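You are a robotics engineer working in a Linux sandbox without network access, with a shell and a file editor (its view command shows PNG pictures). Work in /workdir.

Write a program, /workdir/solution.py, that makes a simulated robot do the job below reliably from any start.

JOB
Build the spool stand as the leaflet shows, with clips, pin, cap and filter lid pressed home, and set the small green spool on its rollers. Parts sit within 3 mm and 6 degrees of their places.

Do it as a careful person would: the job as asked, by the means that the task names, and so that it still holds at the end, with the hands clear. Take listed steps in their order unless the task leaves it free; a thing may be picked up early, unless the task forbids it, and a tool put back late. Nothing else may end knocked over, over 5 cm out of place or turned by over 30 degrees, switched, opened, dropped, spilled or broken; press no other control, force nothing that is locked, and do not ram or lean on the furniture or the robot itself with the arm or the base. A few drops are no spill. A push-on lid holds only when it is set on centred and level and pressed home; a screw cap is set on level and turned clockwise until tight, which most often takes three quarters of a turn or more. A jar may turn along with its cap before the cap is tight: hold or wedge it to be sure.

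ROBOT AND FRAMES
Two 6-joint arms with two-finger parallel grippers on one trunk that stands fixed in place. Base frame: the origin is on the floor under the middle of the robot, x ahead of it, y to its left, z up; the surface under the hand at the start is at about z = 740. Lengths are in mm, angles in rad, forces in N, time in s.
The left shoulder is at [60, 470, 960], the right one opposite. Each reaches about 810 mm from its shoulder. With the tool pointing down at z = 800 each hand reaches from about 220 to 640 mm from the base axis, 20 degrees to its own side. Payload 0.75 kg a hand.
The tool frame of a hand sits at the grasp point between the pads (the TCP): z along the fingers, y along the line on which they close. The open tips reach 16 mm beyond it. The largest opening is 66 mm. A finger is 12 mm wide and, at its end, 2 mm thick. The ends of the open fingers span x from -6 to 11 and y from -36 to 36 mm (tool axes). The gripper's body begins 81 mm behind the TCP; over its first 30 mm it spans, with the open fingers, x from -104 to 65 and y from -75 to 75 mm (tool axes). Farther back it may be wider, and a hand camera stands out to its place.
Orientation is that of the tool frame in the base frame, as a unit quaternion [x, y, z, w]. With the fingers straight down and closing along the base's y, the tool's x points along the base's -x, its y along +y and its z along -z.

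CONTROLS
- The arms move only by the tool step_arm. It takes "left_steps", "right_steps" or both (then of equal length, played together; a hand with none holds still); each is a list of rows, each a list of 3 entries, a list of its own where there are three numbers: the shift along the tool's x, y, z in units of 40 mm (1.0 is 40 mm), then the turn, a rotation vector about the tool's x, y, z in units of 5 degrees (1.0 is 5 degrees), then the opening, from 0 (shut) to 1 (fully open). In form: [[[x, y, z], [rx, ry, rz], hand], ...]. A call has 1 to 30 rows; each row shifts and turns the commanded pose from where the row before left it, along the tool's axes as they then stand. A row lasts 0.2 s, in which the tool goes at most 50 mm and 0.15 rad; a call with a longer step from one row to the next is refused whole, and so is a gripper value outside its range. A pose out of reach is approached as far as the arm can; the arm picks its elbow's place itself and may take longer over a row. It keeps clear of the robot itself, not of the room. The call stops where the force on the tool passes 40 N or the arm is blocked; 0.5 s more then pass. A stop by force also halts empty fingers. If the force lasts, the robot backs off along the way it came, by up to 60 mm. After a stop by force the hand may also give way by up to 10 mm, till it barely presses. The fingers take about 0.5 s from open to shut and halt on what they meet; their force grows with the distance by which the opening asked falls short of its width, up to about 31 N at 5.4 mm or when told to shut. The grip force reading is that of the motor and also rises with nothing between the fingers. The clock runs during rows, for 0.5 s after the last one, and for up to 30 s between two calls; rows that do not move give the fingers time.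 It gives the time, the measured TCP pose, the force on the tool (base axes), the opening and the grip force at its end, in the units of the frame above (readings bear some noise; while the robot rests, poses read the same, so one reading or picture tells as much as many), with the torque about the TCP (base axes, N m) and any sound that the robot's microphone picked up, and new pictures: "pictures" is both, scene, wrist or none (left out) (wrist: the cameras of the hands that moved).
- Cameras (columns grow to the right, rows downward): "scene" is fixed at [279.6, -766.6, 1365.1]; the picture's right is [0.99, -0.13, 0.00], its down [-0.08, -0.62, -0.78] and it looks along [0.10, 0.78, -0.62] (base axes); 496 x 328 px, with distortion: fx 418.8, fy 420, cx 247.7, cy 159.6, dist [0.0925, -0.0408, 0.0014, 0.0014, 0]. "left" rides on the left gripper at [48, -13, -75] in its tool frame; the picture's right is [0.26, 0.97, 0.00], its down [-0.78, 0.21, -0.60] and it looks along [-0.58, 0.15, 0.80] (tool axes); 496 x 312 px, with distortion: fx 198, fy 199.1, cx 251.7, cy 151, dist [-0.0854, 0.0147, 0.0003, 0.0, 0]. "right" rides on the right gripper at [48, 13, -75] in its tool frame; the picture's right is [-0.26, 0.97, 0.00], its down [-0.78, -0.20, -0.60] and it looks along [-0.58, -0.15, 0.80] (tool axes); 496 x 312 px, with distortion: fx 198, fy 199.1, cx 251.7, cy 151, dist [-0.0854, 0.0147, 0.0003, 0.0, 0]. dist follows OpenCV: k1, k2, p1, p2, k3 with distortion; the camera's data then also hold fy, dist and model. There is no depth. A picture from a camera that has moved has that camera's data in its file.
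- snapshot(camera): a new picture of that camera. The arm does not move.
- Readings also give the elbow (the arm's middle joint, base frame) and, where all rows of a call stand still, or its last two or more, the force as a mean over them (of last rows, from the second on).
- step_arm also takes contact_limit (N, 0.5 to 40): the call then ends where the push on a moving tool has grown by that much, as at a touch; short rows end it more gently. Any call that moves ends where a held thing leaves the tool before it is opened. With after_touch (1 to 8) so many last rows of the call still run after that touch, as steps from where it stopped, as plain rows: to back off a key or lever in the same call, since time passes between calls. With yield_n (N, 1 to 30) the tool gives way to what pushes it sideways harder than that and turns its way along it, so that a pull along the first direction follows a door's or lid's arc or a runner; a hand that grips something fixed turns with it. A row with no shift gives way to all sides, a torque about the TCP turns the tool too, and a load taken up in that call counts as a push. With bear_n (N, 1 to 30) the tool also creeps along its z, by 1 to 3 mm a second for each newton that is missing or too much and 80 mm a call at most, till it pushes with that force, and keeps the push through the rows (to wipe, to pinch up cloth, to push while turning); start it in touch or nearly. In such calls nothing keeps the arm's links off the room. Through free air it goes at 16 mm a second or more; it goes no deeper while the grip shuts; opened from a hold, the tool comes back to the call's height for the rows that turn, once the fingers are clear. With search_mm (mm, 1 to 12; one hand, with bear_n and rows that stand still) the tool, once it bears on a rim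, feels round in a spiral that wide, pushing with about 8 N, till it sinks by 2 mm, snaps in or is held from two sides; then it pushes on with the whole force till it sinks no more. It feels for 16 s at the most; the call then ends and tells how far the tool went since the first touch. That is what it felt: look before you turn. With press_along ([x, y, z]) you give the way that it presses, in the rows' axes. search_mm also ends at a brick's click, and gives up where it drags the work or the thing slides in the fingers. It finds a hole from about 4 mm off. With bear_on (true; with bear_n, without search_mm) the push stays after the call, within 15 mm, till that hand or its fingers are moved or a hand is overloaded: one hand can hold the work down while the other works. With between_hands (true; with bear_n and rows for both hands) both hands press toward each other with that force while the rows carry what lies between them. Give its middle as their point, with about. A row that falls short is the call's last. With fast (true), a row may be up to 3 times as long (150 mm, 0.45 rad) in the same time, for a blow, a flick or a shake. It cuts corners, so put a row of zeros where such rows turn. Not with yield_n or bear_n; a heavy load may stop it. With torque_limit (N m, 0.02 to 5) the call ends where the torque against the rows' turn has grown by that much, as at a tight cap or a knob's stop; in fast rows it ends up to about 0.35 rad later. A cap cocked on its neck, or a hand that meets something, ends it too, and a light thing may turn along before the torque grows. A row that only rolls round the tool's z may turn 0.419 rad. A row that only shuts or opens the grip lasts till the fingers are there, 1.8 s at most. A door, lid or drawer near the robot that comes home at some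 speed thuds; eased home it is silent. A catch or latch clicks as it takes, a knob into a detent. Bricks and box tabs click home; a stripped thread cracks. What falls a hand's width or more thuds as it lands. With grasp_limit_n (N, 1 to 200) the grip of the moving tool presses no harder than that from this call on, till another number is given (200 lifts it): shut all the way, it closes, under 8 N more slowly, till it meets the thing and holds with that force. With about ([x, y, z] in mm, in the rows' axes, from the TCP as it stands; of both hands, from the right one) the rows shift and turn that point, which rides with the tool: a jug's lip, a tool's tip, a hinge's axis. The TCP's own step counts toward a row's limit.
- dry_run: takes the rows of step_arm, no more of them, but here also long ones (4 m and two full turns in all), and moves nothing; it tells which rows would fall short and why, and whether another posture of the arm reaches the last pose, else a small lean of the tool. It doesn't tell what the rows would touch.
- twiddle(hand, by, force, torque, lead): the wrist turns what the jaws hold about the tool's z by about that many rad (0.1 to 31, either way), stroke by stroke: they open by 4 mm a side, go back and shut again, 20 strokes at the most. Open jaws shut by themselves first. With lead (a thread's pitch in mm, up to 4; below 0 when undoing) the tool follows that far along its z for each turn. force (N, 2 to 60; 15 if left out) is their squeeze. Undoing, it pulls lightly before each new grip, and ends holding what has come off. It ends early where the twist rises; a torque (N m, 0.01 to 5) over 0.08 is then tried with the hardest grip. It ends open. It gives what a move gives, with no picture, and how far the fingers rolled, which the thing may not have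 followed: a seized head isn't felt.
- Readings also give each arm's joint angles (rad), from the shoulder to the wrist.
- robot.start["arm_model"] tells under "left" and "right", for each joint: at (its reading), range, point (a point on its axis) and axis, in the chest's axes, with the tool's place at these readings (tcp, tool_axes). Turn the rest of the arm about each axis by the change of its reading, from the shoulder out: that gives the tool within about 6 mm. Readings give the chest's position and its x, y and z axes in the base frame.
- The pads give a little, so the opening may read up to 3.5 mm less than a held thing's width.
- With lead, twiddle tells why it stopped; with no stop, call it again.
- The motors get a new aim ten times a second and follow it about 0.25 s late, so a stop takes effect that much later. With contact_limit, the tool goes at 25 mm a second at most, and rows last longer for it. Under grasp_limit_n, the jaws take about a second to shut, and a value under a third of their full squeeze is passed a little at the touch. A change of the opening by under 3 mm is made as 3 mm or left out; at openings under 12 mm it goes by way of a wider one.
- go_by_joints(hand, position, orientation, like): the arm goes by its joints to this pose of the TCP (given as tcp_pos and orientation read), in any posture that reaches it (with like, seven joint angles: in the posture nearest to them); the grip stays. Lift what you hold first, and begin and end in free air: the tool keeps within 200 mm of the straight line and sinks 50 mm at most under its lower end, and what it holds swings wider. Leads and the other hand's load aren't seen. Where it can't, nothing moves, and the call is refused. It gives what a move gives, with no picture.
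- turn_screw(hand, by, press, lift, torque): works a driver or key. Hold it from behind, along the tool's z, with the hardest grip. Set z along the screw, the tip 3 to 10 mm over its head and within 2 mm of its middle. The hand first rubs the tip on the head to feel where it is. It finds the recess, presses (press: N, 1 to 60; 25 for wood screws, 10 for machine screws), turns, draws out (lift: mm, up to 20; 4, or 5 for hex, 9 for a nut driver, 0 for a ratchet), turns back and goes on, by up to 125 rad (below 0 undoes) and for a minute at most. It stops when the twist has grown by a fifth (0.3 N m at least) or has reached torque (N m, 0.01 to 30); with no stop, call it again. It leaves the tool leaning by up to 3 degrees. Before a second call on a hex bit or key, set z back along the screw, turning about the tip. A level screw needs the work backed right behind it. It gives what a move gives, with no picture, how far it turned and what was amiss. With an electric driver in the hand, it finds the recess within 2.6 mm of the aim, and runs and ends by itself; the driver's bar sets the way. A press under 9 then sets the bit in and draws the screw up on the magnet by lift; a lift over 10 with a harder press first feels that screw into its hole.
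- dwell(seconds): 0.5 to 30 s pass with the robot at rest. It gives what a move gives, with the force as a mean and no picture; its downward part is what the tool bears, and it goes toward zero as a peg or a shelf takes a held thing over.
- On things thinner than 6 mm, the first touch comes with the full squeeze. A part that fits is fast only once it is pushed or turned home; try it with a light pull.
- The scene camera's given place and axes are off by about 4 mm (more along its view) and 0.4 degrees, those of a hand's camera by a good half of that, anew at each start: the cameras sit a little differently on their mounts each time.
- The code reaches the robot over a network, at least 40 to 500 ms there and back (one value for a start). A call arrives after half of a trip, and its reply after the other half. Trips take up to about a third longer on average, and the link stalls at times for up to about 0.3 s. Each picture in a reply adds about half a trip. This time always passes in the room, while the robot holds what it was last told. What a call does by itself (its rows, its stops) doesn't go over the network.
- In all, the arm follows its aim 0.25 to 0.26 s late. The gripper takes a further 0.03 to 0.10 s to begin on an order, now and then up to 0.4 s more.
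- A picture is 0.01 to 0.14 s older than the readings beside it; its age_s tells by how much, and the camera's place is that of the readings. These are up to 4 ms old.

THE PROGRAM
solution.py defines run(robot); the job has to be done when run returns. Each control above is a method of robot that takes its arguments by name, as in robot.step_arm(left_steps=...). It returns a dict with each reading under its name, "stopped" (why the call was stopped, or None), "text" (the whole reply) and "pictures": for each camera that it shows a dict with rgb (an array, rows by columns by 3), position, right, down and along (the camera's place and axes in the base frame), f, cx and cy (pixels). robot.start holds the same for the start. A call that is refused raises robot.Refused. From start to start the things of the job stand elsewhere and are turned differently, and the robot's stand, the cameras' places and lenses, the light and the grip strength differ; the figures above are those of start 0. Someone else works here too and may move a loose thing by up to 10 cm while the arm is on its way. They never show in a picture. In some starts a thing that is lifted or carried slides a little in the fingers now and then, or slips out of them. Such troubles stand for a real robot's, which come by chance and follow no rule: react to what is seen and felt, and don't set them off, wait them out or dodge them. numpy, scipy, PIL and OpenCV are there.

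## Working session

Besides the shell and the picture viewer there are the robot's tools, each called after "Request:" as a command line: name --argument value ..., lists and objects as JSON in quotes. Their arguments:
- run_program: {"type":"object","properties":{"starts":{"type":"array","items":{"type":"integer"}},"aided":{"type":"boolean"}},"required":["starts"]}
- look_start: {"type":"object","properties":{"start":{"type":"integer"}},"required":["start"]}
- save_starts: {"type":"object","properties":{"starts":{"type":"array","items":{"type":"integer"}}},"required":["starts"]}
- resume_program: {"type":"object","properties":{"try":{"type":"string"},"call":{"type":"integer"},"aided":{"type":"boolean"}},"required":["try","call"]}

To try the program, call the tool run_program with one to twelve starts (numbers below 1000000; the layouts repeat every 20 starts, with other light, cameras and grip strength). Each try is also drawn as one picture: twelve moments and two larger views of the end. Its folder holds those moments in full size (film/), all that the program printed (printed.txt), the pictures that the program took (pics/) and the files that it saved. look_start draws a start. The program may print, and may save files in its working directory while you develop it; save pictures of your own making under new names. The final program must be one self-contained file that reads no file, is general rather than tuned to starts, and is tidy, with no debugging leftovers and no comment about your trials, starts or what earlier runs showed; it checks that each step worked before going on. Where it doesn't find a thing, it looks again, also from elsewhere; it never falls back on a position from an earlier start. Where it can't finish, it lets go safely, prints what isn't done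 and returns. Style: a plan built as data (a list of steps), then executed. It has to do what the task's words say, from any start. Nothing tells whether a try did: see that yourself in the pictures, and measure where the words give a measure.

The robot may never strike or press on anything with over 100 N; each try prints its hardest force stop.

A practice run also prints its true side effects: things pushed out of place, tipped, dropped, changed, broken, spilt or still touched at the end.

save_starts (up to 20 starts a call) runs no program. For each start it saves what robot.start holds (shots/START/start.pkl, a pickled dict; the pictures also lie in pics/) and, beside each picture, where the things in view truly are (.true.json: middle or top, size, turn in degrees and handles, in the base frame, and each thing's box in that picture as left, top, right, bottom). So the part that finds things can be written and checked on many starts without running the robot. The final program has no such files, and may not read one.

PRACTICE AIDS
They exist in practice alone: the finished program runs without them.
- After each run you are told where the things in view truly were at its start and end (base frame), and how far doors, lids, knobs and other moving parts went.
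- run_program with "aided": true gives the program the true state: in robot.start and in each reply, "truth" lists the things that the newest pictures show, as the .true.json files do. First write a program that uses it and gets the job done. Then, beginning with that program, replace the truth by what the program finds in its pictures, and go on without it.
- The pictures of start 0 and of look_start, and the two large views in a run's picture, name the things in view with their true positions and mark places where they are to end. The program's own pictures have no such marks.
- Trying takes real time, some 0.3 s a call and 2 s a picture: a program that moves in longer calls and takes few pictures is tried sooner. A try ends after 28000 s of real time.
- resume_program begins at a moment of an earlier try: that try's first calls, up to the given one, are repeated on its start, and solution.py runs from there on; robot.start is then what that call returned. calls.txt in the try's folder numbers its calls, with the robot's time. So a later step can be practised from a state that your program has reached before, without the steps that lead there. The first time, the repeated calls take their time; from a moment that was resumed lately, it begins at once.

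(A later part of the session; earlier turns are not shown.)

```bash
cd /workdir && cat src/h_hand.py && cat src/k_plan.py src/z_main.py && cat tmp/x_clip2.py && cat tmp/cl.py
```

```text
# ---------------------------------------------------------------- hands

FULL_OPENING = 66.0
OFFSET_SIGMA = np.array([0.8, 0.8, 0.8, 2.5, 2.5, 3.0]) * DEG
SLACK_SIGMA = np.array([0.6, 0.8, 0.8, 2.5, 2.5, 2.5]) * 1e-3
DRAG = np.array([[0, -16, -4, 0, -2, -2], [4, 12.5, 6.5, 0, 0, 3]]).T * 1e-3
STIFFNESS = np.array([70, 280, 280, 33, 110, 15]) * 1e3
DRAG_NOISE = np.array([1.0, 2.0, 3.0, 3.0, 4.0, 3.0]) * 1e-3


class Hand:
    """One arm: its readings, its estimated true pose, and moves that allow for the joints' friction."""
    carrier = None

    def __init__(self, robot, side, belief):
        self.robot, self.side, self.belief = robot, side, belief
        self.offsets, self.slack = Angles(np.zeros(6)), Angles(np.zeros(6))
        belief.reset(self.offsets, OFFSET_SIGMA)
        belief.reset(self.slack, SLACK_SIGMA)
        self.joints, self.mount, self.cast_colour = None, None, None
        self.fingers = [Body((name, side), np.eye(4), self) for name in ("tip", "blade") for side in (1, -1)]
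        self.snapped = self.lost = False
        self.take(robot.start)
        self.command, self.grip, self.adrift = self.reading, FULL_OPENING, True
        self.drag, self.drag_cov = DRAG.copy(), np.tile(np.diag([4e-3, 1e-3]) ** 2, (6, 1, 1))
        self.mount = inverse(self.reading) @ self.view.reported
        self.cast_colour = self.view.cast_colour
        self.camera = Body(None, self.mount, self)
        belief.reset(self.camera, spread(3.0, 0.35))

    @property
    def pose(self):
        return tool_pose(self.side, self.joints + self.offsets.value + self.slack.value)

    @property
    def position(self):
        return self.pose[:3, 3]

    def held_up(self, goal):
        """Whether the tool bears on something above this pose."""
        return self.force[2] > 7 and self.position[2] > goal[2, 3] + 1

    def twists(self):
        twists = joint_twists(self.side, self.joints + self.offsets.value)
        return [(self.offsets, twists), (self.slack, twists)]

    def take(self, reply):
        """Takes in the readings and the picture of a reply."""
        self.reply = reply  # dev
        self.view, self.text = None, reply.get("text", "")
        self.snapped |= "snap" in self.text.partition("heard:")[2].partition("\n")[0]
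        self.lost |= "left the tool" in self.text
        self.opening = reply[self.side + "_opening"]
        self.force = np.array(reply.get(self.side + "_mean force", reply[self.side + "_contact_force"]))
        for finger in self.fingers:
            finger.value = shift(y=finger.kind[1] * self.opening / 2)
        turn = Rotation.from_quat(reply[self.side + "_orientation"]).as_matrix()
        if self.side in (reply.get("pictures") or {}):
            self.view = View(reply["pictures"][self.side], self.cast_colour)
            if self.mount is not None:
                turn = (self.view.reported @ inverse(self.mount))[:3, :3]
        self.reading = pose(reply[self.side + "_tcp_pos"], turn)
        before, self.joints = self.joints, joints_for(self.side, self.reading)
        if before is not None:
            kept = np.exp(-np.linalg.norm(self.joints - before) / 0.25)
            self.slack.value = self.slack.value * kept
            self.belief.fade(self.slack, kept)
            self.belief.doubt(self.slack, SLACK_SIGMA * np.sqrt(1 - kept ** 2))
        return reply

    def aim(self, goal):
        """The joint readings at which the tool truly has this pose."""
        return joints_for(self.side, goal) - self.offsets.value - self.slack.value

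    def send(self, commands, look=False, **options):
        """Plays commanded poses as rows, one pose each."""
        for first in range(0, len(commands), 30):
            rows, played = [], [self.command] + commands[first:first + 30]
            for last, command in zip(played, played[1:]):
                step = inverse(last) @ command
                rows.append([list(step[:3, 3] / 40), list(rotvec(step) / DEG / 5), self.grip / FULL_OPENING])
            pictures = {"pictures": "wrist"} if look and first + 30 >= len(commands) else {}
            reply = self.take(self.robot.step_arm(**{self.side + "_steps": rows}, **pictures, **options))
            self.command = played[-1]
            if reply["stopped"] or "out of reach" in reply["text"]:
                self.command = min((nudge(a, gap(a, b) * t) for a, b in zip(played, played[1:])
                                    for t in np.linspace(0, 1, 21)),
                                   key=lambda T: np.linalg.norm(T[:3, 3] - self.reading[:3, 3]))
                if "measured one" in reply["text"]:
                    self.command = self.resting_command()
                self.drag_cov[:, 0, 0] += 5e-3 ** 2
                self.adrift = True
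                return False
        return True

    def resting_command(self, swing=0.0):
        """The command under which the arm, on its way down, would come to rest where it is; the first joint may lag."""
        return tool_pose(self.side, self.joints + self.drag[:, 0] + np.r_[swing, 0.7 * self.drag[1:3, 1], 0, 0, 0])

    def path(self, start, goal, speed):
        """Poses that take the wrist straight to a goal, rolling the way round that it allows."""
        a, b = joints_for(self.side, start), joints_for(self.side, goal)
        roll = (b[0] - a[0]) - (b[5] - a[5]) - (b[3] * np.cos(b[4]) - a[3] * np.cos(a[4]))
        roll += wrap(heading(goal) - heading(start) - roll)
        start, goal = start @ shift(z=-HAND_LENGTH), goal @ shift(z=-HAND_LENGTH)
        step = gap(start, pose(goal[:3, 3], (spin(Z, -roll) @ goal)[:3, :3]))
        count = int(max(np.linalg.norm(step[:3]), 300 * np.hypot(roll, np.linalg.norm(step[3:]))) / (0.2 * speed)) + 1
        return [nudge(nudge(start, step * t), np.r_[0, 0, 0, 0, 0, roll * t]) @ shift(z=HAND_LENGTH)
                for t in np.arange(1, count + 1) / count]

    def go(self, *goals, speed=150.0, look=False, free=True, push=0.0):
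        """Moves through true tool poses, leading each joint by as much as its friction holds it back."""
        start, joints, commands, way = self.pose, self.joints, [], np.zeros(6)
        give = np.r_[-Z, np.cross(self.position, -Z)] @ joint_twists(self.side, joints) * push / STIFFNESS
        for goal in goals:
            for T in self.path(start, goal, speed):
                aim = self.aim(T)
                way, joints = np.clip(0.5 * way + (aim - joints) / 1e-3, -1, 1), aim
                way[0] /= 1 + min(4, ((aim[0] - self.joints[0]) / 0.03) ** 2)
                commands += self.bridge(commands[-1] if commands else self.command,
                                        tool_pose(self.side, aim + give + self.drag[:, 0] + way * self.drag[:, 1]))
            start = goal
        before = self.joints
        arrived = self.send(commands + commands[-1:], look)
        if arrived and free and not push and not self.held_up(goals[-1]):
            self.learn_drag(way, np.abs(self.joints - before).max())
        return arrived

    @staticmethod
    def bridge(last, command):
        """The command, in as many rows as its distance from the last one asks for."""
        step = gap(last, command)
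        count = int(max(np.linalg.norm(step[:3]) / 48, np.linalg.norm(step[3:]) / 0.145)) + 1
        return [nudge(last, step * (k + 1) / count) for k in range(count)]

    def learn_drag(self, way, travel):
        """Updates each joint's sag and friction from how far it came to rest behind its command."""
        behind = joints_for(self.side, self.command) - self.joints
        for drag, cov, lag, sign, noise in zip(self.drag, self.drag_cov, behind, way, DRAG_NOISE):
            cov += np.diag([(0.015 * travel) ** 2 + (0.6 * noise) ** 2, (0.001 * travel) ** 2])
            slope = np.array([1.0, sign])
            gain = cov @ slope / (slope @ cov @ slope + noise ** 2)
            drag += gain * (lag - slope @ drag)
            cov -= np.outer(gain, slope @ cov)

    def settle(self, goal, within, tries=4, look=False):
        """Goes to a pose and corrects until the readings put the tool near enough to it."""
        for _ in range(tries):
            self.go(goal, speed=80.0)
            if (np.abs(gap(self.pose, goal)[:3]) < within).all() or self.held_up(goal):
                break
        if look:
            self.snapshot()

    def feel_round(self, width):
        """Bears lightly down and spirals; tells whether the load sank in. The force shows how far off the command is."""
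        self.send([self.command] * 2, bear_n=3, search_mm=width, press_along=list(-self.pose[2, :3]))
        sank = "it sank" in self.text
        self.send([self.command] * 6)
        twist = np.cross(self.position - shoulder(self.side), self.force)[2]
        self.command, self.adrift = self.resting_command(-twist / STIFFNESS[0]), True
        return sank

    def slacken(self):
        """Stops pushing and barely holds the load for a moment, so that it can swing between the pads."""
        self.go(self.pose, free=False)
        for squeeze in (1, 200):
            self.send([self.command] * 5, grasp_limit_n=squeeze)

    def resync(self):
        """In free air: makes the robot's commanded pose a known one again."""
        if not self.adrift:
            return
        with suppress(self.robot.Refused):
            self.take(self.robot.go_by_joints(hand=self.side, position=list(self.command[:3, 3]),
                                              orientation=list(Rotation.from_matrix(self.command[:3, :3]).as_quat())))
            self.adrift = False

    def snapshot(self):
        self.send([self.command], look=True)

    def set_grip(self, opening, look=False):
        """Moves the fingers, with no lead left on the joints, so that the arm does not creep meanwhile."""
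        self.grip = float(np.clip(opening, 0, FULL_OPENING))
        if not opening:
            self.snapped = self.lost = False
        for _ in range(2):
            still = tool_pose(self.side, self.joints + self.drag[:, 0])
            if self.send(self.bridge(self.command, still) + [still] * 2, look):
                break


# ---------------------------------------------------------------- the plan

TIPS = np.array([5.4, 0.0, 15.3])


def hold(point, yaw, lean=0.0):
    """The tool's pose with the middle of its finger tips at a point."""
    return shift(*point) @ downward(yaw, lean) @ shift(*-TIPS)


@dataclass
class Grip:
    """A way to hold a part: its width there, how high the finger tips stay, and the tool's angles in degrees.

    The tips may be shifted along the part's x, and go deeper along the tool's z; the fingers open wider by room.
    """
    width: float
    tips: float
    yaws: tuple = range(0, 360, 20)
    shifts: tuple = (0,)
    price: float = 0.0
    leans: tuple = range(-10, 41, 5)
    rolls: tuple = (0,)
    deeper: float = 0.0
    room: float = 22.0

    @property
    def opening(self):
        return min(self.width + self.room, FULL_OPENING)

    def fills(self, hand):
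        return not hand.lost and 0.65 * self.width - 1 < hand.opening < self.width + 2.5

    def holds(self):
        """Poses of the tool in the part's frame, each with a price."""
        return [(spin(Y, roll * DEG) @ hold((x, 0, self.tips), yaw * DEG, lean * DEG) @ shift(z=self.deeper),
                 self.price + 0.1 * abs(lean) + 0.3 * abs(x))
                for yaw in self.yaws for lean in self.leans for x in self.shifts for roll in self.rolls]


@dataclass
class Part:
    """A kind of part: the side on which it is laid out, its grips, and how it may be rolled in its seat.

    Once toppled, it is put in with one of the steep grips; the flat ones serve to lay it out for that.
    """
    kind: str
    side: str
    grips: list
    steep_grips: list = ()
    flat_grips: list = ()
    rolls: tuple = (0,)
    stored_as: str = None

    @property
    def kinds(self):
        return self.kind, self.stored_as

    def seats(self, place):
        """The equivalent poses of the part in its place on the base."""
        return [flat(*place, yaw * DEG) @ spin(Y, roll * DEG)
                for yaw in range(0, 360, SYMMETRY.get(self.kind, 20)) for roll in self.rolls]


LENGTHWISE, CROSSWISE, ALL_ROUND = (0, 180), (90, 270), range(0, 360, 15)
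STEEP, FLAT = range(-55, -24, 5), (-110, -100, -90, -80, -70, 70, 80, 90, 100, 110)
CHEEK = Part("cheek", "left", [Grip(7.6, 33, LENGTHWISE, (0, -12, 12))],
             [Grip(7.1, 41, CROSSWISE, both(46), leans=STEEP, room=6)],
             [Grip(52, 0, CROSSWISE, (-26,), leans=FLAT, rolls=(90,), deeper=2, room=14),
              Grip(7.1, 42, CROSSWISE, both(46), price=10, leans=FLAT, deeper=2, room=6)])
ROLLER = Part("roller", "left", [Grip(22, -6, CROSSWISE)], rolls=range(-30, 31, 5))
CLIP = Part("clip", "right", [Grip(14, 13.5, LENGTHWISE), Grip(17.6, 17, CROSSWISE, price=12)],
            *[[Grip(width, 18, yaws, leans=leans, deeper=2, room=12)
               for width, yaws in ((14, LENGTHWISE), (17.6, CROSSWISE))] for leans in (STEEP, FLAT)])
POT = Part("pot", "right", [Grip(30, 20)])
WAD = Part("wad", "right", [Grip(22, 21)])
LID = Part("lid", "right", [Grip(36, 5)])
PIN = Part("pin", "right", [Grip(8, 17)], stored_as="holder")
PULLEY = Part("pulley", "right", [Grip(32, 2.5)])
CAP = Part("cap", "right", [Grip(16, 4.5)])
SPOOL = Part("spool", "left", [Grip(45, 30, LENGTHWISE)],
             [Grip(52, 0, CROSSWISE, (44,), leans=(-90, -80, 80, 90), rolls=ALL_ROUND[::2], deeper=-7, room=14)],
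             rolls=ALL_ROUND)


@dataclass(eq=False)
class Step:
    """One part and its place on the base, with heights above that place.

    At its mouth it first meets its seat, and at fall it is let go. From tight on it has to be pressed: with up to
    press newtons while it is held, and then with up to tamp from above. With a slant (degrees), one corner goes first;
    with seek, the hand feels round that far for a narrow mouth. A seat with play has to be met within so many mm.
    """
    name: str
    part: Part
    place: tuple
    mouth: float
    tight: float = 0.0
    press: float = 0.0
    tamp: float = 0.0
    fall: float = 0.0
    slant: float = 0.0
    seek: float = 0.0
    within: float = 0.0
    rides_on: str = None

    @property
    def end(self):
        return self.tight + self.fall


PLAN = [
    *[Step("cheek in its slot", CHEEK, (CRADLE_X, y, -14), 18.3, slant=5) for y in both(SLOT_Y)],
    *[Step("roller in its notches", ROLLER, (CRADLE_X + x, 0, 20.7), 31) for x in both(NOTCH_X)],
    *[Step("clip over an axle", CLIP, (CRADLE_X + x, y, 26), 12, tight=3, press=26, rides_on="cheek")
      for x in both(NOTCH_X) for y in both(SLOT_Y)],
    Step("filter pot in its hole", POT, (POT_X, 0, -14), 14),
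    Step("wad in the pot", WAD, (POT_X, 0, -4), 24, fall=13),
    Step("lid on the pot", LID, (POT_X, 0, 14), 6, tight=0.5, press=14, tamp=32, seek=3),
    Step("pin in its hole", PIN, (PIN_X, 0, -14), 14, tight=6.5, press=14, tamp=32, seek=3),
    Step("pulley on the pin", PULLEY, (PIN_X, 0, 0), 26, fall=3, seek=3),
    Step("cap on the pin", CAP, (PIN_X, 0, 15.5), 10, tight=5, press=14, tamp=32),
    Step("spool on the rollers", SPOOL, (CRADLE_X, 0, 92.2), 22, within=1.5),
]

KIT = Counter(step.part.kind for step in PLAN)

# Where a hand looks: x and y (toward its own side), the camera's height, and its swing in degrees.
SURVEY = [(420, 0, 300, 0), (420, 0, 220, 40), (400, 0, 200, -35),
          (430, 300, 260, 0), (460, 300, 250, 40), (430, 300, 240, -40)]
SEARCH = [(x, y, 230, swing) for swing in (15, -35) for x in (340, 490) for y in (0, 150, 300, 450)]


# ---------------------------------------------------------------- the job

ATTEMPTS = 8


def carry_out(shop, step, needed):
    """Does one step of the plan, in several attempts if need be."""
    part, near = step.part, np.array([400.0, 0.6 * shoulder(step.part.side)[1]])
    for attempt in range(1, ATTEMPTS + 1):
        fitting = Fitting(shop, step, attempt)
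        try:
            shop.find_base(part.side)
            shop.search(part.side, near, partial(shop.knows, needed, part.kinds))
            candidates = shop.loose(*part.kinds)[:needed]
            if not candidates:
                raise Trouble("the part is nowhere to be seen")
            ready = [body for body in candidates if body.upright or not part.flat_grips or body is shop.laid_out]
            if not ready:
                fitting = LayingOut(shop, step, attempt)
                fitting.run(candidates)
                fitting, ready = Fitting(shop, step, attempt), [shop.laid_out]
            return fitting.run(ready)
        except Trouble as trouble:
            print(f"{step.name}, attempt {attempt}: {trouble}")
            if fitting.body is None or attempt == ATTEMPTS:
                raise
            near = fitting.body.position[:2]
            shop.review(fitting.hand, near)


def due(shop, undone):
    """The steps for the leaflet's next kind of part, the seat farthest from the shoulder first."""
    return sorted((step for step in undone if step.part is undone[0].part),
                  key=lambda step: -np.linalg.norm(carry(shop.base.pose, step.place) - shoulder(step.part.side)))


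def run(robot):
    robot = Tap(robot)  # dev
    shop, undone = Shop(robot), list(PLAN)
    try:
        for side in ("right", "left"):
            shop.look_around(side, SURVEY)
        log(' '.join('%s%s' % (b.kind, b.position[:2]) for b in shop.sight.bodies))  # dev
        shop.position_base()
        while undone:
            dump(shop, 'ck%03d.pkl' % robot.calls)  # dev
            steps = due(shop, undone)
            carry_out(shop, steps[0], len(steps))
            undone.remove(steps[0])
    except (Trouble, robot.Refused) as trouble:
        print(f"Giving up: {trouble}. Not done: {', '.join(step.name for step in undone)}.")
    else:
        print("The spool stand is built and the spool is on its rollers.")
    for hand in shop.hands.values():
        with suppress(robot.Refused):
            shop.park(hand)
    finish(shop)  # dev


PLAN[:] = [s for s in PLAN if s.part in (CHEEK, ROLLER, CLIP)]
RNG = np.random.default_rng()
ATTEMPTS = 2


def true_state(f, tag):
    h = f.hand
    T = h.reply.get('truth') or []
    b = [t for t in T if t['name'] == 'spool stand base']
    if not b: return log('TRUE', tag, 'nobase')
    B = inverse(flat(*b[0]['centre'][:2], DECK_Z, b[0]['yaw'] * DEG))
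    s = f.seat[:3, 3]
    near = lambda name, p: min(((carry(B, np.array(t['centre'])) - p, t) for t in T if t['name'] == name), key=lambda a: np.linalg.norm(a[0]), default=(np.full(3, 99.), {}))
    c, k, r = near('axle clip', s + (0, 0, 12)), near('side cheek', np.array([CRADLE_X, s[1], 12])), near('spool roller', np.array([s[0], 0, 20]))
    log('TRUE', tag, 'clip', c[0], c[1].get('tilt'), 'cheek %.0f' % k[0][2], k[1].get('tilt'), 'roller %.0f' % r[0][2], r[1].get('tilt'), 'h %.1f' % f.height())
    shot(f.shop, h, 'clip_' + tag, True)


_insert, _tipped, _goal, _back = Fitting.insert, Fitting.tipped, Fitting.goal, Fitting.back_off
Fitting.pitch = 0


def goal(self, height, along=0.0, slant=0.0):
    return _goal(self, height, along, slant + self.pitch)


def tipped(self, body, lift):
    if body.kind == 'cheek': true_state(self, 'eased')
    return _tipped(self, body, lift)


def back_off(self):
    _back(self)
    if self.part is CLIP: true_state(self, 'backed')


def insert(self):
    if self.part is not CLIP: return _insert(self)
    for retries in range(2):
        self.pitch = RNG.uniform(3, 6) * RNG.choice([-1, 1]) * (retries == 0)
        a = RNG.uniform(0.6, 1.6) * RNG.choice([-1, 1]), RNG.uniform(-0.5, 0.5)
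        self.aside = a if self.grip is not CLIP.grips[0] else a[::-1]
        log('aside', np.round(self.aside, 1), 'pitch %.1f' % self.pitch)
        self.enter() and self.lower()
        self.hand.snapped or self.ease()
        if self.hand.snapped: break
        self.back_off()
    self.pitch = 0
    self.hand.snapped or _insert(self)
    if RNG.random() < 0.4:
        low = self.hand.pose
        self.hand.go(raised(low, 9), speed=30, look=True, free=False)
        log('SNAPPED LIFT')
        [self.tipped(body, self.hand.position[2] - low[2, 3]) for body in self.shop.seats if np.linalg.norm((body.value - self.seat)[:2, 3]) < 1.2 * NOTCH_X]
        self.hand.go(self.goal(-1), speed=30, free=False)


Fitting.insert, Fitting.tipped, Fitting.goal, Fitting.back_off = insert, tipped, goal, back_off
import sys, glob, re
for d in sorted(glob.glob('runs/%s_*' % sys.argv[1])):
    print('--', d)
    out = ''
    for l in open(d + '/printed.txt'):
        w = l.split()
        if len(w) < 2: continue
        if 'attempt' in l: out += '\n  ' + l.strip()
        elif w[1] == '==' and 'clip' in l: out += '\n%s clip%s' % (w[0], '*' * ('*' in l))
        elif not out: continue
        elif w[1] == 'aside': out += ' P' + w[-1]
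        elif w[1] == 'aim': out += ' |'
        elif w[1] in ('try', 'press', 'slack', 'ease'): out += ' ' + w[1][0] + '%.0f' % float(re.search(r'\[(.*?) \|', l).group(1).split()[2]) + '!' * ('snap' in l)
        elif w[1] == 'TRUE':
            m = re.search(r'cheek (\S+) (\S+) roller (\S+) (\S+)', l)
            if w[2] == 'eased' or m and m.group(1) != '0': out += ' <%s %s>' % (w[2][0].upper(), '/'.join(m.groups()) if m else '?')
        elif w[1] == 'tipped': out += ' %s%s' % (w[2][0], w[3]) + ('(of %s)' % w[5][:-1]) * (w[2] == 'cheek')
        elif w[1] == 'SNAPPED': out += ' SNAPLIFT'
    print('\n'.join(l[:int(sys.argv[2])] for l in out.split('\n')[1:]))
```

```bash
cd /workdir && cat dev/harness.py && ls runs | tail -40 && ls runs/080_*/ | head -80
```

```text
# ================================================================ DEV HARNESS
import io, pickle, time, traceback, os
np.set_printoptions(suppress=True, precision=1, linewidth=170)


TAPS = []
REPLIES = []


class Tap:
    def __init__(self, robot, calls=0):
        self._robot, self.calls, self.pics, self.last = robot, calls, 0, robot.start
        TAPS[:] = [self]

    def __getattr__(self, name):
        f = getattr(self._robot, name)
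        if name not in ("step_arm", "dwell", "go_by_joints", "snapshot", "dry_run", "twiddle"):
            return f

        def call(*a, **k):
            self.calls += 1
            r = f(*a, **k)
            self.last = r
            REPLIES.append((self.calls, name, k, r))
            self.pics += len(r.get("pictures") or {})
            return r
        return call


class Pk(pickle.Pickler):
    def persistent_id(self, o):
        if isinstance(o, Tap) or type(o).__name__ == 'NoRobot':
            return ("robot", "")
        if isinstance(o, type) and globals().get(o.__name__) is o and o.__module__ == __name__:
            return ("cls", o.__name__)
        return None


class NoRobot:
    calls = 0


def dump(obj, name):
    with open(name, "wb") as f:
        Pk(f, 4).dump(obj)


def load(name, robot=None):
    class Un(pickle.Unpickler):
        def persistent_load(self, p):
            return (robot or NoRobot()) if p[0] == "robot" else globals()[p[1]]
    with open(name, "rb") as f:
        return Un(f).load()


def _view_state(v):
    d = dict(v.__dict__)
    d["light"] = np.float16(d["light"])
    return d


def _view_restore(v, d):
    v.__dict__.update(d)
    v.light = np.float32(v.light)


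View.__getstate__, View.__setstate__ = _view_state, _view_restore
Hand.__getstate__ = lambda h: {**h.__dict__, "reply": {k: v for k, v in h.reply.items() if k != "pictures"}}


def draw(hand, sightings, scale=2, hidden=True):
    v = hand.view
    im = (np.clip(v.light, 0, 1) ** (1 / 2.4) * 255).astype(np.uint8)[..., ::-1].copy()
    im = cv2.resize(im, None, fx=scale, fy=scale, interpolation=cv2.INTER_CUBIC)
    for b, e in sightings:
        T = inverse(hand.camera.pose) @ b.pose
        px = v.project(carry(T, e.points))
        good = (np.abs(e.misses(v, T)[0]) < 1) & (e.strength > 0.1) if e.strength is not None else np.ones(len(px), bool)
        for p, g in zip(px, good):
            cv2.circle(im, tuple(int(a) for a in np.rint(((p + 0.5) * scale - 0.5) * 8)), 6, (0, 255, 0) if g else (0, 0, 255), -1, cv2.LINE_AA, 3)
    return im[::-1, ::-1].copy()


def overlay(sight, hand, scale=2, bodies=None):
    out = []
    sight.mask_fingers(hand)
    for b in (sight.bodies if bodies is None else bodies):
        placed = sight.placed(hand, b)
        if carry(placed[0][1], b.shape.middle)[2] > 10:
            e = visible_edges(hand.view, placed, 0)
            if len(e.points) > 1:
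                e.search(hand.view, placed[0][1], 2)
                out.append((b, e))
    return draw(hand, out, scale)


def shot(shop, hand, tag, state=False):
    if hand.view is None:
        return
    name = "v%04d_%s" % (hand.robot.calls, tag)
    cv2.imwrite(name + ".jpg", overlay(shop.sight, hand), [cv2.IMWRITE_JPEG_QUALITY, 88])
    if state:
        shots, shop.ground.shots = shop.ground.shots, []
        dump(shop, name + ".pkl")
        shop.ground.shots = shots


def fmt(g):
    return "[%.1f %.1f %.1f | %.1f %.1f %.1f]" % (*g[:3], *(np.asarray(g[3:]) / DEG))


def raw(hand, tag):
    cv2.imwrite("r%04d_%s.png" % (hand.robot.calls, tag), hand.reply["pictures"][hand.side]["rgb"][::-1, ::-1, 2::-1])


def resume(robot, path):
    robot = Tap(robot, int(''.join(c for c in os.path.basename(path) if c.isdigit())[:4]))
    return robot, load('/workdir/runs/' + path, robot)


def notes(hand):
    return ' / '.join(l for l in hand.reply['text'].split('\n') if not l.startswith(('left_', 'right_', 'chest', 'time_s')) and 'joints allow' not in l and 'picture' not in l and 'stops so far' not in l)


LOG = []
_send = Hand.send


def _logged_send(self, commands, look=False, **options):
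    ok = _send(self, commands, look, **options)
    r = self.reply
    LOG.append(dict(call=self.robot.calls, side=self.side, command=self.command, reading=self.reading, force=self.force, pose=self.pose,
                    torque=np.array(r[self.side + "_torque"]), notes=notes(self), options=options, t=r["time_s"], ok=ok, last=commands[-1]))
    return ok


Hand.send = _logged_send


def save_log():
    pickle.dump(LOG, open('log.pkl', 'wb'))
    pickle.dump([TAPS[0]._robot.start] + REPLIES, open('replies.pkl', 'wb'))


def log(*a):
    print('%3d' % (TAPS[0].calls if TAPS else 0), *a)


def finish(shop):
    save_log()
    for side in ('right', 'left'):
        pass
    print('.' + '\n' * 2500)
074_start558
074_start560
074_start565
074_start566
074_start571
075_start580
075_start581
075_start582
075_start583
075_start584
075_start585
075_start586
075_start587
075_start588
075_start589
075_start590
075_start591
076_start580
077_start580
078_start590
079_start580
079_start581
079_start583
079_start585
079_start586
079_start588
079_start590
079_start591
080_start580
080_start581
080_start583
080_start585
080_start586
080_start588
080_start590
080_start591
tmp_start
tmp_start25
tmp_start29
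tmp_start31
runs/080_start580/:
calls.txt
ck031.pkl
ck049.pkl
ck076.pkl
ck091.pkl
ck108.pkl
ck143.pkl
ck187.pkl
ck248.pkl
film
film.png
log.pkl
pics
printed.txt
replies.pkl
solution.py
v0006_stock.jpg
v0007_stock.jpg
v0008_stock.jpg
v0009_stock.jpg
v0010_stock.jpg
v0011_stock.jpg
v0013_stock.jpg
v0014_stock.jpg
v0015_stock.jpg
v0016_stock.jpg
v0017_stock.jpg
v0018_stock.jpg
v0031_stock.jpg
v0032_cheek_hover.jpg
v0032_cheek_hover.pkl
v0033_cheek_around.jpg
v0033_cheek_around.pkl
v0035_cheek_shut.jpg
v0035_cheek_shut.pkl
v0037_cheek_load.jpg
v0037_cheek_load.pkl
v0037_cheek_seat.jpg
v0037_cheek_seat.pkl
v0038_cheek_seat.jpg
v0038_cheek_seat.pkl
v0049_cheek_left.jpg
v0049_cheek_left.pkl
v0050_cheek_hover.jpg
v0050_cheek_hover.pkl
v0051_cheek_around.jpg
v0051_cheek_around.pkl
v0053_cheek_shut.jpg
v0053_cheek_shut.pkl
v0055_cheek_load.jpg
v0055_cheek_load.pkl
v0055_cheek_seat.jpg
v0055_cheek_seat.pkl
v0056_cheek_seat.jpg
v0056_cheek_seat.pkl
v0065_cheek_load.jpg
v0065_cheek_load.pkl
v0065_cheek_seat.jpg
v0065_cheek_seat.pkl
v0066_cheek_seat.jpg
v0066_cheek_seat.pkl
v0076_cheek_left.jpg
v0076_cheek_left.pkl
v0077_roller_hover.jpg
v0077_roller_hover.pkl
v0078_roller_around.jpg
v0078_roller_around.pkl
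v0080_roller_shut.jpg
v0080_roller_shut.pkl
v0082_roller_load.jpg
v0082_roller_load.pkl
v0082_roller_seat.jpg
v0082_roller_seat.pkl
v0083_roller_seat.jpg
v0083_roller_seat.pkl
v0091_roller_left.jpg
v0091_roller_left.pkl
v0092_roller_hover.jpg
v0092_roller_hover.pkl
```

```bash
cd /workdir && python3 tmp/cl.py 080 420; python3 tmp/cl.py 075 200 | grep -v '^[0-9]* clip\*\? | t[0-9]* t[0-9]*\( p-\?[0-9]*\)*!\?$' | head -80
```

```text
-- runs/080_start580
108 clip* P-5.6 | t9 t3 e6 <E 0/1/0/90> c-1.6(of 2.9) r-0.9 P-0.0 | t5 e12 <E 0/0/0/90> c-0.6(of 7.1) r-0.9 | t8 t4 p0 p-1! SNAPLIFT <E 5/3/2/86> c2.2(of 4.7) r0.9
143 clip* P5.8 | t7 t4 e13 <E 8/2/5/97> c7.9(of 8.3) e14 <E 0/0/0/90> c0.8(of 9.7) r0.3 P-0.0 | t7 t4 e13 <E 0/0/0/90> c0.8(of 9.4) r0.0 | t7 t4 p4 p4 p4 p3 s0
187 clip P4.3 | t10 t1 e8 <E 5/3/3/94> c6.4(of 6.3) e9 <E 0/0/0/90> c6.5(of 7.6) e9 <E 0/0/0/90> c0.5(of 7.8) r0.4 P-0.0 | t6 t1 e10 <E 0/0/0/90> c7.9(of 9.2) e10 <E 0/0/0/90> c7.3(of 8.5) e11 <E 0/0/0/90> c8.9(of 9.8) e10 <E 0/0/0/90> c0.8(of 9.0) r1.8 | t6 t1 p1 p-0! SNAPLIFT <E 6/1/4/96> c7.4(of 6.9) r3.3
248 clip P3.8 | t6 t3 e12 <E 0/1/0/90> c0.4(of 8.6) r-1.3 P-0.0 | t8 t5 e13 <E 0/0/0/90> c0.2(of 8.7) r0.6 | t5 p1 p0! SNAPLIFT <E 7/0/3/85> c1.7(of 6.6) r2.7
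-- runs/080_start581
104 clip P4.8 | t10 t4 e12 <E 0/0/0/90> c6.5(of 7.7) e15 <E 0/0/0/90> c-0.3(of 10.0) r-0.2 P0.0 | t6 t4 e16 <E 0/0/0/90> c-0.5(of 11.6) r-0.2 | t7 t4 p3 p2!
144 clip P5.1 | t13 e20 P0.0 | t9 t6 t5 e15 <E 0/0/0/90> c7.8(of 9.5) e14 <E 0/0/0/90> c-0.3(of 8.5) r0.6 | t8 t3 p2 p2! SNAPLIFT <E 3/2/1/92> c0.7(of 3.0) r2.1
183 clip P6.0 | t10 t6 t2 e6 <E 4/1/2/93> c1.6(of 3.6) r1.7 <B 14/0/7/101> P0.0 | t17 e26 <B 14/5/7/100> | t17 e26 <B 14/7/7/100> | t5 p-7 s-8 e3 <E -18/64/-3/84> c-0.0(of 10.2) r0.0 <B -18/64/-3/84> | t6 t3 p1 p-10 s-9 e2 <E -18/64/-3/83> c-0.0(of 10.4) r0.0 <B -18/64/-3/83> | t6 t2 p-10 s-10 e0 <E -18/64/-3/84> c-0.6(of 10.2) r0.0 <B -18/64/-3/84> | t7 t1 p-8 s-8 e-0 <E -18/64/-3/84> c-0.0(of 7.9) r0.0 <B -18/64/-3
  clip over an axle, attempt 1: the part does not go home
265 clip P3.7 | t7 t-0 e6 <E -18/64/-3/84> c0.6(of 6.4) r1.5 <B -18/64/-3/84> P-0.0 | t6 t3 e12 <E -18/64/-3/84> c-1.0(of 8.4) r-3.9 <B -18/64/-3/84> | t6 t2 p-6 s-6 e2 <E -18/64/-3/84> c0.0(of 8.1) r0.0 <B -18/64/-3/84> | t8 t3 p-6 p-20 s-20 e-12 <E -18/65/-3/84> c0.0(of 8.2) r0.0 <B -18/65/-3/84> | t8 t4 p-6 p-18 s-18 e-8 <E -18/65/-3/82> c0.4(of 9.7) r0.0 <B -18/65/-3/82> | t7 t3 p-4 p-20 s-22 e-12 <E -19/67/-3/84
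  clip over an axle, attempt 2: the part does not go home
-- runs/080_start583
105 clip* P-3.6 | t11 t2 e10 <E 0/1/0/90> c-1.4(of 7.3) r-0.9 P-0.0 | t7 t2 e11 <E 0/2/0/90> c-1.5(of 8.7) r-1.0 | t5 p1 p0!
135 clip* P3.5 | t8 t3 e8 <E 5/2/2/94> c0.9(of 4.4) r2.2 P0.0 | t6 t2 e8 <E 0/2/0/90> c0.4(of 6.4) r0.1 | t9 t6 t2 p0 p-0!
168 clip P4.6 | t6 t4 e12 <E 0/0/0/90> c0.6(of 7.3) r0.9 P0.0 | t6 e14 <E 0/0/0/90> c6.8(of 8.2) e14 <E 0/0/0/90> c7.2(of 8.7) e12 <E 0/0/0/90> c6.6(of 7.0) e13 <E 0/0/0/90> c6.5(of 7.4) | t8 t3 p1 p0!
215 clip P5.8 | t6 t3 e12 <E 0/0/0/90> c0.6(of 8.3) r0.7 P0.0 | t7 t2 e11 <E 0/0/0/90> c0.6(of 9.2) r-1.4 | t7 t3 p2 p0!
-- runs/080_start585
103 clip P4.7 | t8 t4 e11 <E 0/0/0/90> c6.4(of 6.5) e10 <E 0/0/0/90> c0.5(of 6.4) r-0.7 P0.0 | t14 e22 | t14 e22 | t13 e22 | t6 t4 p3 p2!
153 clip P-3.8 | t11 t11 e24 P-0.0 | t18 e33 | t2 p2 p0!
186 clip P3.1 | t12 e24 P-0.0 | t6 t2 e10 <E 0/0/0/90> c1.0(of 7.5) r-1.0 | t7 t3 p2 p1!
218 clip P-3.5 | t8 t3 e13 <E 0/0/0/90> c0.3(of 9.4) r-1.6 P-0.0 | t7 t2 e10 <E 0/2/0/90> c0.3(of 8.5) r-1.6 | t7 t2 p1 p0!
-- runs/080_start586
  roller in its notches, attempt 1: the part stands proud of its place | t24 t16 t4 t-0 | t25 t16 t8 t-0
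132 clip* P3.4 | t8 t4 e14 <E 0/0/0/90> c0.7(of 10.4) r-0.2 P-0.0 | t11 t3 e11 <E 0/0/0/90> c-0.3(of 8.6) r-0.5 | t11 e22 | t11 t2 p2 p1 p0! SNAPLIFT <E 7/0/4/85> c2.3(of 6.7) r3.9
176 clip* P-5.5 | t7 t5 e14 <E 0/0/0/90> c0.3(of 8.7) r0.1 P-0.0 | t8 t5 e12 <E 0/0/0/90> c0.5(of 7.6) r-0.2 | t7 t4 p4 p4 p4 p3 s4 p1 p0!
217 clip P-3.7 | t6 t3 e10 <E 0/0/0/90> c6.7(of 7.8) e11 <E 0/0/0/90> c7.2(of 8.2) e12 <E 0/0/0/90> c8.6(of 9.8) e11 <E 0/0/0/90> c0.4(of 8.2) r0.6 P-0.0 | t8 t1 e10 <E 0/1/0/90> c0.9(of 8.5) r0.8 | t6 t3 p1 p-0! SNAPLIFT <E 7/1/4/96> c8.1(of 7.7) r2.8
265 clip P-3.6 | t7 t4 e13 <E 0/1/0/90> c7.6(of 8.6) e13 <E 0/1/0/90> c0.4(of 8.4) r0.3 P0.0 | t6 t2 e11 <E 0/0/0/90> c6.4(of 8.7) e11 <E 0/1/0/90> c0.4(of 8.6) r0.8 | t5 p2 p1!
-- runs/080_start588
117 clip* P4.0 | t8 t4 e16 <E 0/0/0/90> c0.6(of 11.7) r-0.8 P-0.0 | t10 t6 e12 <E 0/0/0/90> c-0.4(of 6.7) r-1.0 | t7 t3 p0 p-0 p-1!
148 clip* P-4.8 | t6 t6 t5 e7 <E 0/0/0/90> c0.4(of 1.8) r-0.3 P0.0 | t5 e11 <E 0/0/0/90> c0.3(of 6.6) r-0.3 | t10 t9 s10 t5 p4 p4 p3 p3 e12 <E 0/0/0/90> c0.7(of 9.0) r-0.4 | t5 p4 p4 p4 p3 s5 p4 p0! SNAPLIFT <E 1/3/1/91> c0.6(of 1.4) r0.6
207 clip P3.7 | t5 e14 <E 0/0/0/90> c0.7(of 9.4) r0.7 P-0.0 | t9 t4 e12 <E 0/0/0/90> c6.6(of 7.7) e13 <E 0/0/0/90> c0.3(of 8.9) r1.1 | t4 p2 p0! SNAPLIFT <E 9/1/5/98> c10.4(of 9.6) r5.7
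246 clip P-5.9 | t5 e7 <E 2/2/1/88> c1.5(of 2.3) r2.6 P-0.0 | t7 t1 e9 <E 0/0/0/90> c5.2(of 7.7) e9 <E 0/0/0/90> c0.5(of 7.6) r-1.9 | t8 t4 p1 p-0!
-- runs/080_start590
110 clip P-5.0 | t10 t7 t5 e10 <E 7/2/3/86> c1.1(of 5.1) r2.9 P0.0 | t8 t4 e10 <E 0/0/0/90> c-0.1(of 5.4) r-0.1 | t7 t6 t5 p4 p2!
148 clip P-5.9 | t6 t6 t6 e10 <E 0/0/0/90> c0.8(of 4.8) r-0.7 P0.0 | t9 t5 e11 <E 0/0/0/90> c4.8(of 5.9) e12 <E 0/0/0/90> c0.3(of 6.9) r-0.7 | t9 t4 p1 p1!
187 clip P3.9 | t6 t3 e10 <E 0/2/0/90> c1.1(of 7.1) r2.6 P-0.0 | t8 t4 e12 <E 0/1/0/90> c0.9(of 8.1) r1.7 | t7 t2 p2 p1! SNAPLIFT <E 4/2/3/94> c5.6(of 5.1) r3.7
221 clip P3.4 | t10 t4 e13 <E 0/0/0/90> c0.4(of 8.7) r0.6 P0.0 | t8 t3 e13 <E 0/1/0/90> c7.3(of 9.9) e13 <E 0/0/0/90> c0.6(of 10.4) r1.0 | t12 e22 | t11 t10 e19 | t7 t6 t6 s6 t6 t6 e13 <E 7/1/4/84> c0.0(of 7.3) r3.3 <B 35/6/18/62> | t18 e24 <B 37/18/-3/96> | t2 p-10 s-10 e-4 <E -19/67/-3/96> c0.0(of 6.1) r3.4 e-4 <E -19/67/-3/96> c0.0(of 5.8) r0.0 <B -19/67/-3/96> | t6 t0 p-10 s-10 e-0 <E -19/67/-3/96> c0.0(of 9.3) r
  clip over an axle, attempt 1: the part does not go home
347 clip P5.3 | t8 t3 e10 <E -19/67/-3/96> c0.0(of 7.0) r0.0 <B -19/67/-3/96> P-0.0 | t7 t2 e9 <E -19/67/-3/96> c-0.0(of 7.1) r0.0 <B -19/67/-3/96> | t7 t2 p-9 s-10 e-1 <E -19/67/-3/96> c-0.0(of 8.6) r0.0 <B -19/67/-3/96> | t8 t2 p-8 s-8 e0 <E -19/67/-3/96> c0.0(of 8.1) r0.0 <B -19/67/-3/96> | t8 t2 p-2 p-15 s-14 e-6 <E -19/67/-3/96> c0.0(of 7.9) r1.0 <B -19/67/-3/96> | t6 t2 p-7 s-7 e1 <E -19/67/-3/96> c-0.0(of 7.7)
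  clip over an axle, attempt 2: the part does not go home
-- runs/080_start591
104 clip* P-3.4 | t7 t2 e9 <E 0/1/0/90> c-0.4(of 6.4) r-0.4 P0.0 | t6 t1 e9 <E 0/2/0/90> c-1.2(of 7.7) r-0.4 | t5 p1 p-1! SNAPLIFT <E 3/2/2/87> c1.2(of 4.2) r1.2
137 clip* P3.4 | t4 e17 <E 0/0/0/90> c0.2(of 13.0) r-0.1 P0.0 | t6 t2 e12 <E 0/1/0/90> c0.6(of 10.3) r-0.2 | t6 t2 p1 p0 p-0!
165 clip
  clip over an axle, attempt 1: the part is not as it was
167 clip P4.9 | t7 t3 e11 <E 0/0/0/90> c0.6(of 7.2) r2.6 P-0.0 | t5 e14 <E 0/0/0/90> c7.2(of 8.6) e12 <E 0/0/0/90> c0.5(of 7.0) r0.6 | t7 t4 p2 p0!
202 clip P-4.9 | t5 e13 <E 0/0/0/90> c0.4(of 8.3) r1.5 P0.0 | t7 t2 e10 <E 0/0/0/90> c0.6(of 7.9) r1.3 | t4 p2 p0! SNAPLIFT <E 7/1/4/84> c1.6(of 7.4) r2.2
-- runs/075_start580
  clip over an axle, attempt 1: the part does not go home
  clip over an axle, attempt 2: the part does not go home
  clip over an axle, attempt 3: the part does not go home
  clip over an axle, attempt 4: the part does not go home
  clip over an axle, attempt 5: the part does not go home
  clip over an axle, attempt 6: the part does not go home
  clip over an axle, attempt 7: the part does not go home
  clip over an axle, attempt 8: the part does not go home
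-- runs/075_start581
  spool on the rollers, attempt 1: the part sits off its middle
  spool on the rollers, attempt 2: the part stands proud of its place
  spool on the rollers, attempt 3: the part sits off its middle
  spool on the rollers, attempt 4: the part is not as it was
-- runs/075_start582

-- runs/075_start583
  pin in its hole, attempt 1: the part does not go home
  pin in its hole, attempt 2: the part does not stand upright in its seat
-- runs/075_start584
  cheek in its slot, attempt 1: the part stands proud of its place
  clip over an axle, attempt 1: the part is not as it was
  wad in the pot, attempt 1: the part is no longer there
-- runs/075_start585
  spool on the rollers, attempt 1: the part sits off its middle
-- runs/075_start586

-- runs/075_start587

-- runs/075_start588

-- runs/075_start589
  clip over an axle, attempt 1: the part is not as it was
-- runs/075_start590
  pin in its hole, attempt 1: the part does not stand upright in its seat
  pin in its hole, attempt 2: the part is no longer there
  pin in its hole, attempt 3: the part is not as it was
  pin in its hole, attempt 4: the part is not in the fingers
  pin in its hole, attempt 5: the part is not in the fingers
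  pin in its hole, attempt 6: the part is not in the fingers
  pin in its hole, attempt 7: the part is not in the fingers
  pin in its hole, attempt 8: the part is not in the fingers
-- runs/075_start591
  clip over an axle, attempt 1: the part is not as it was
```

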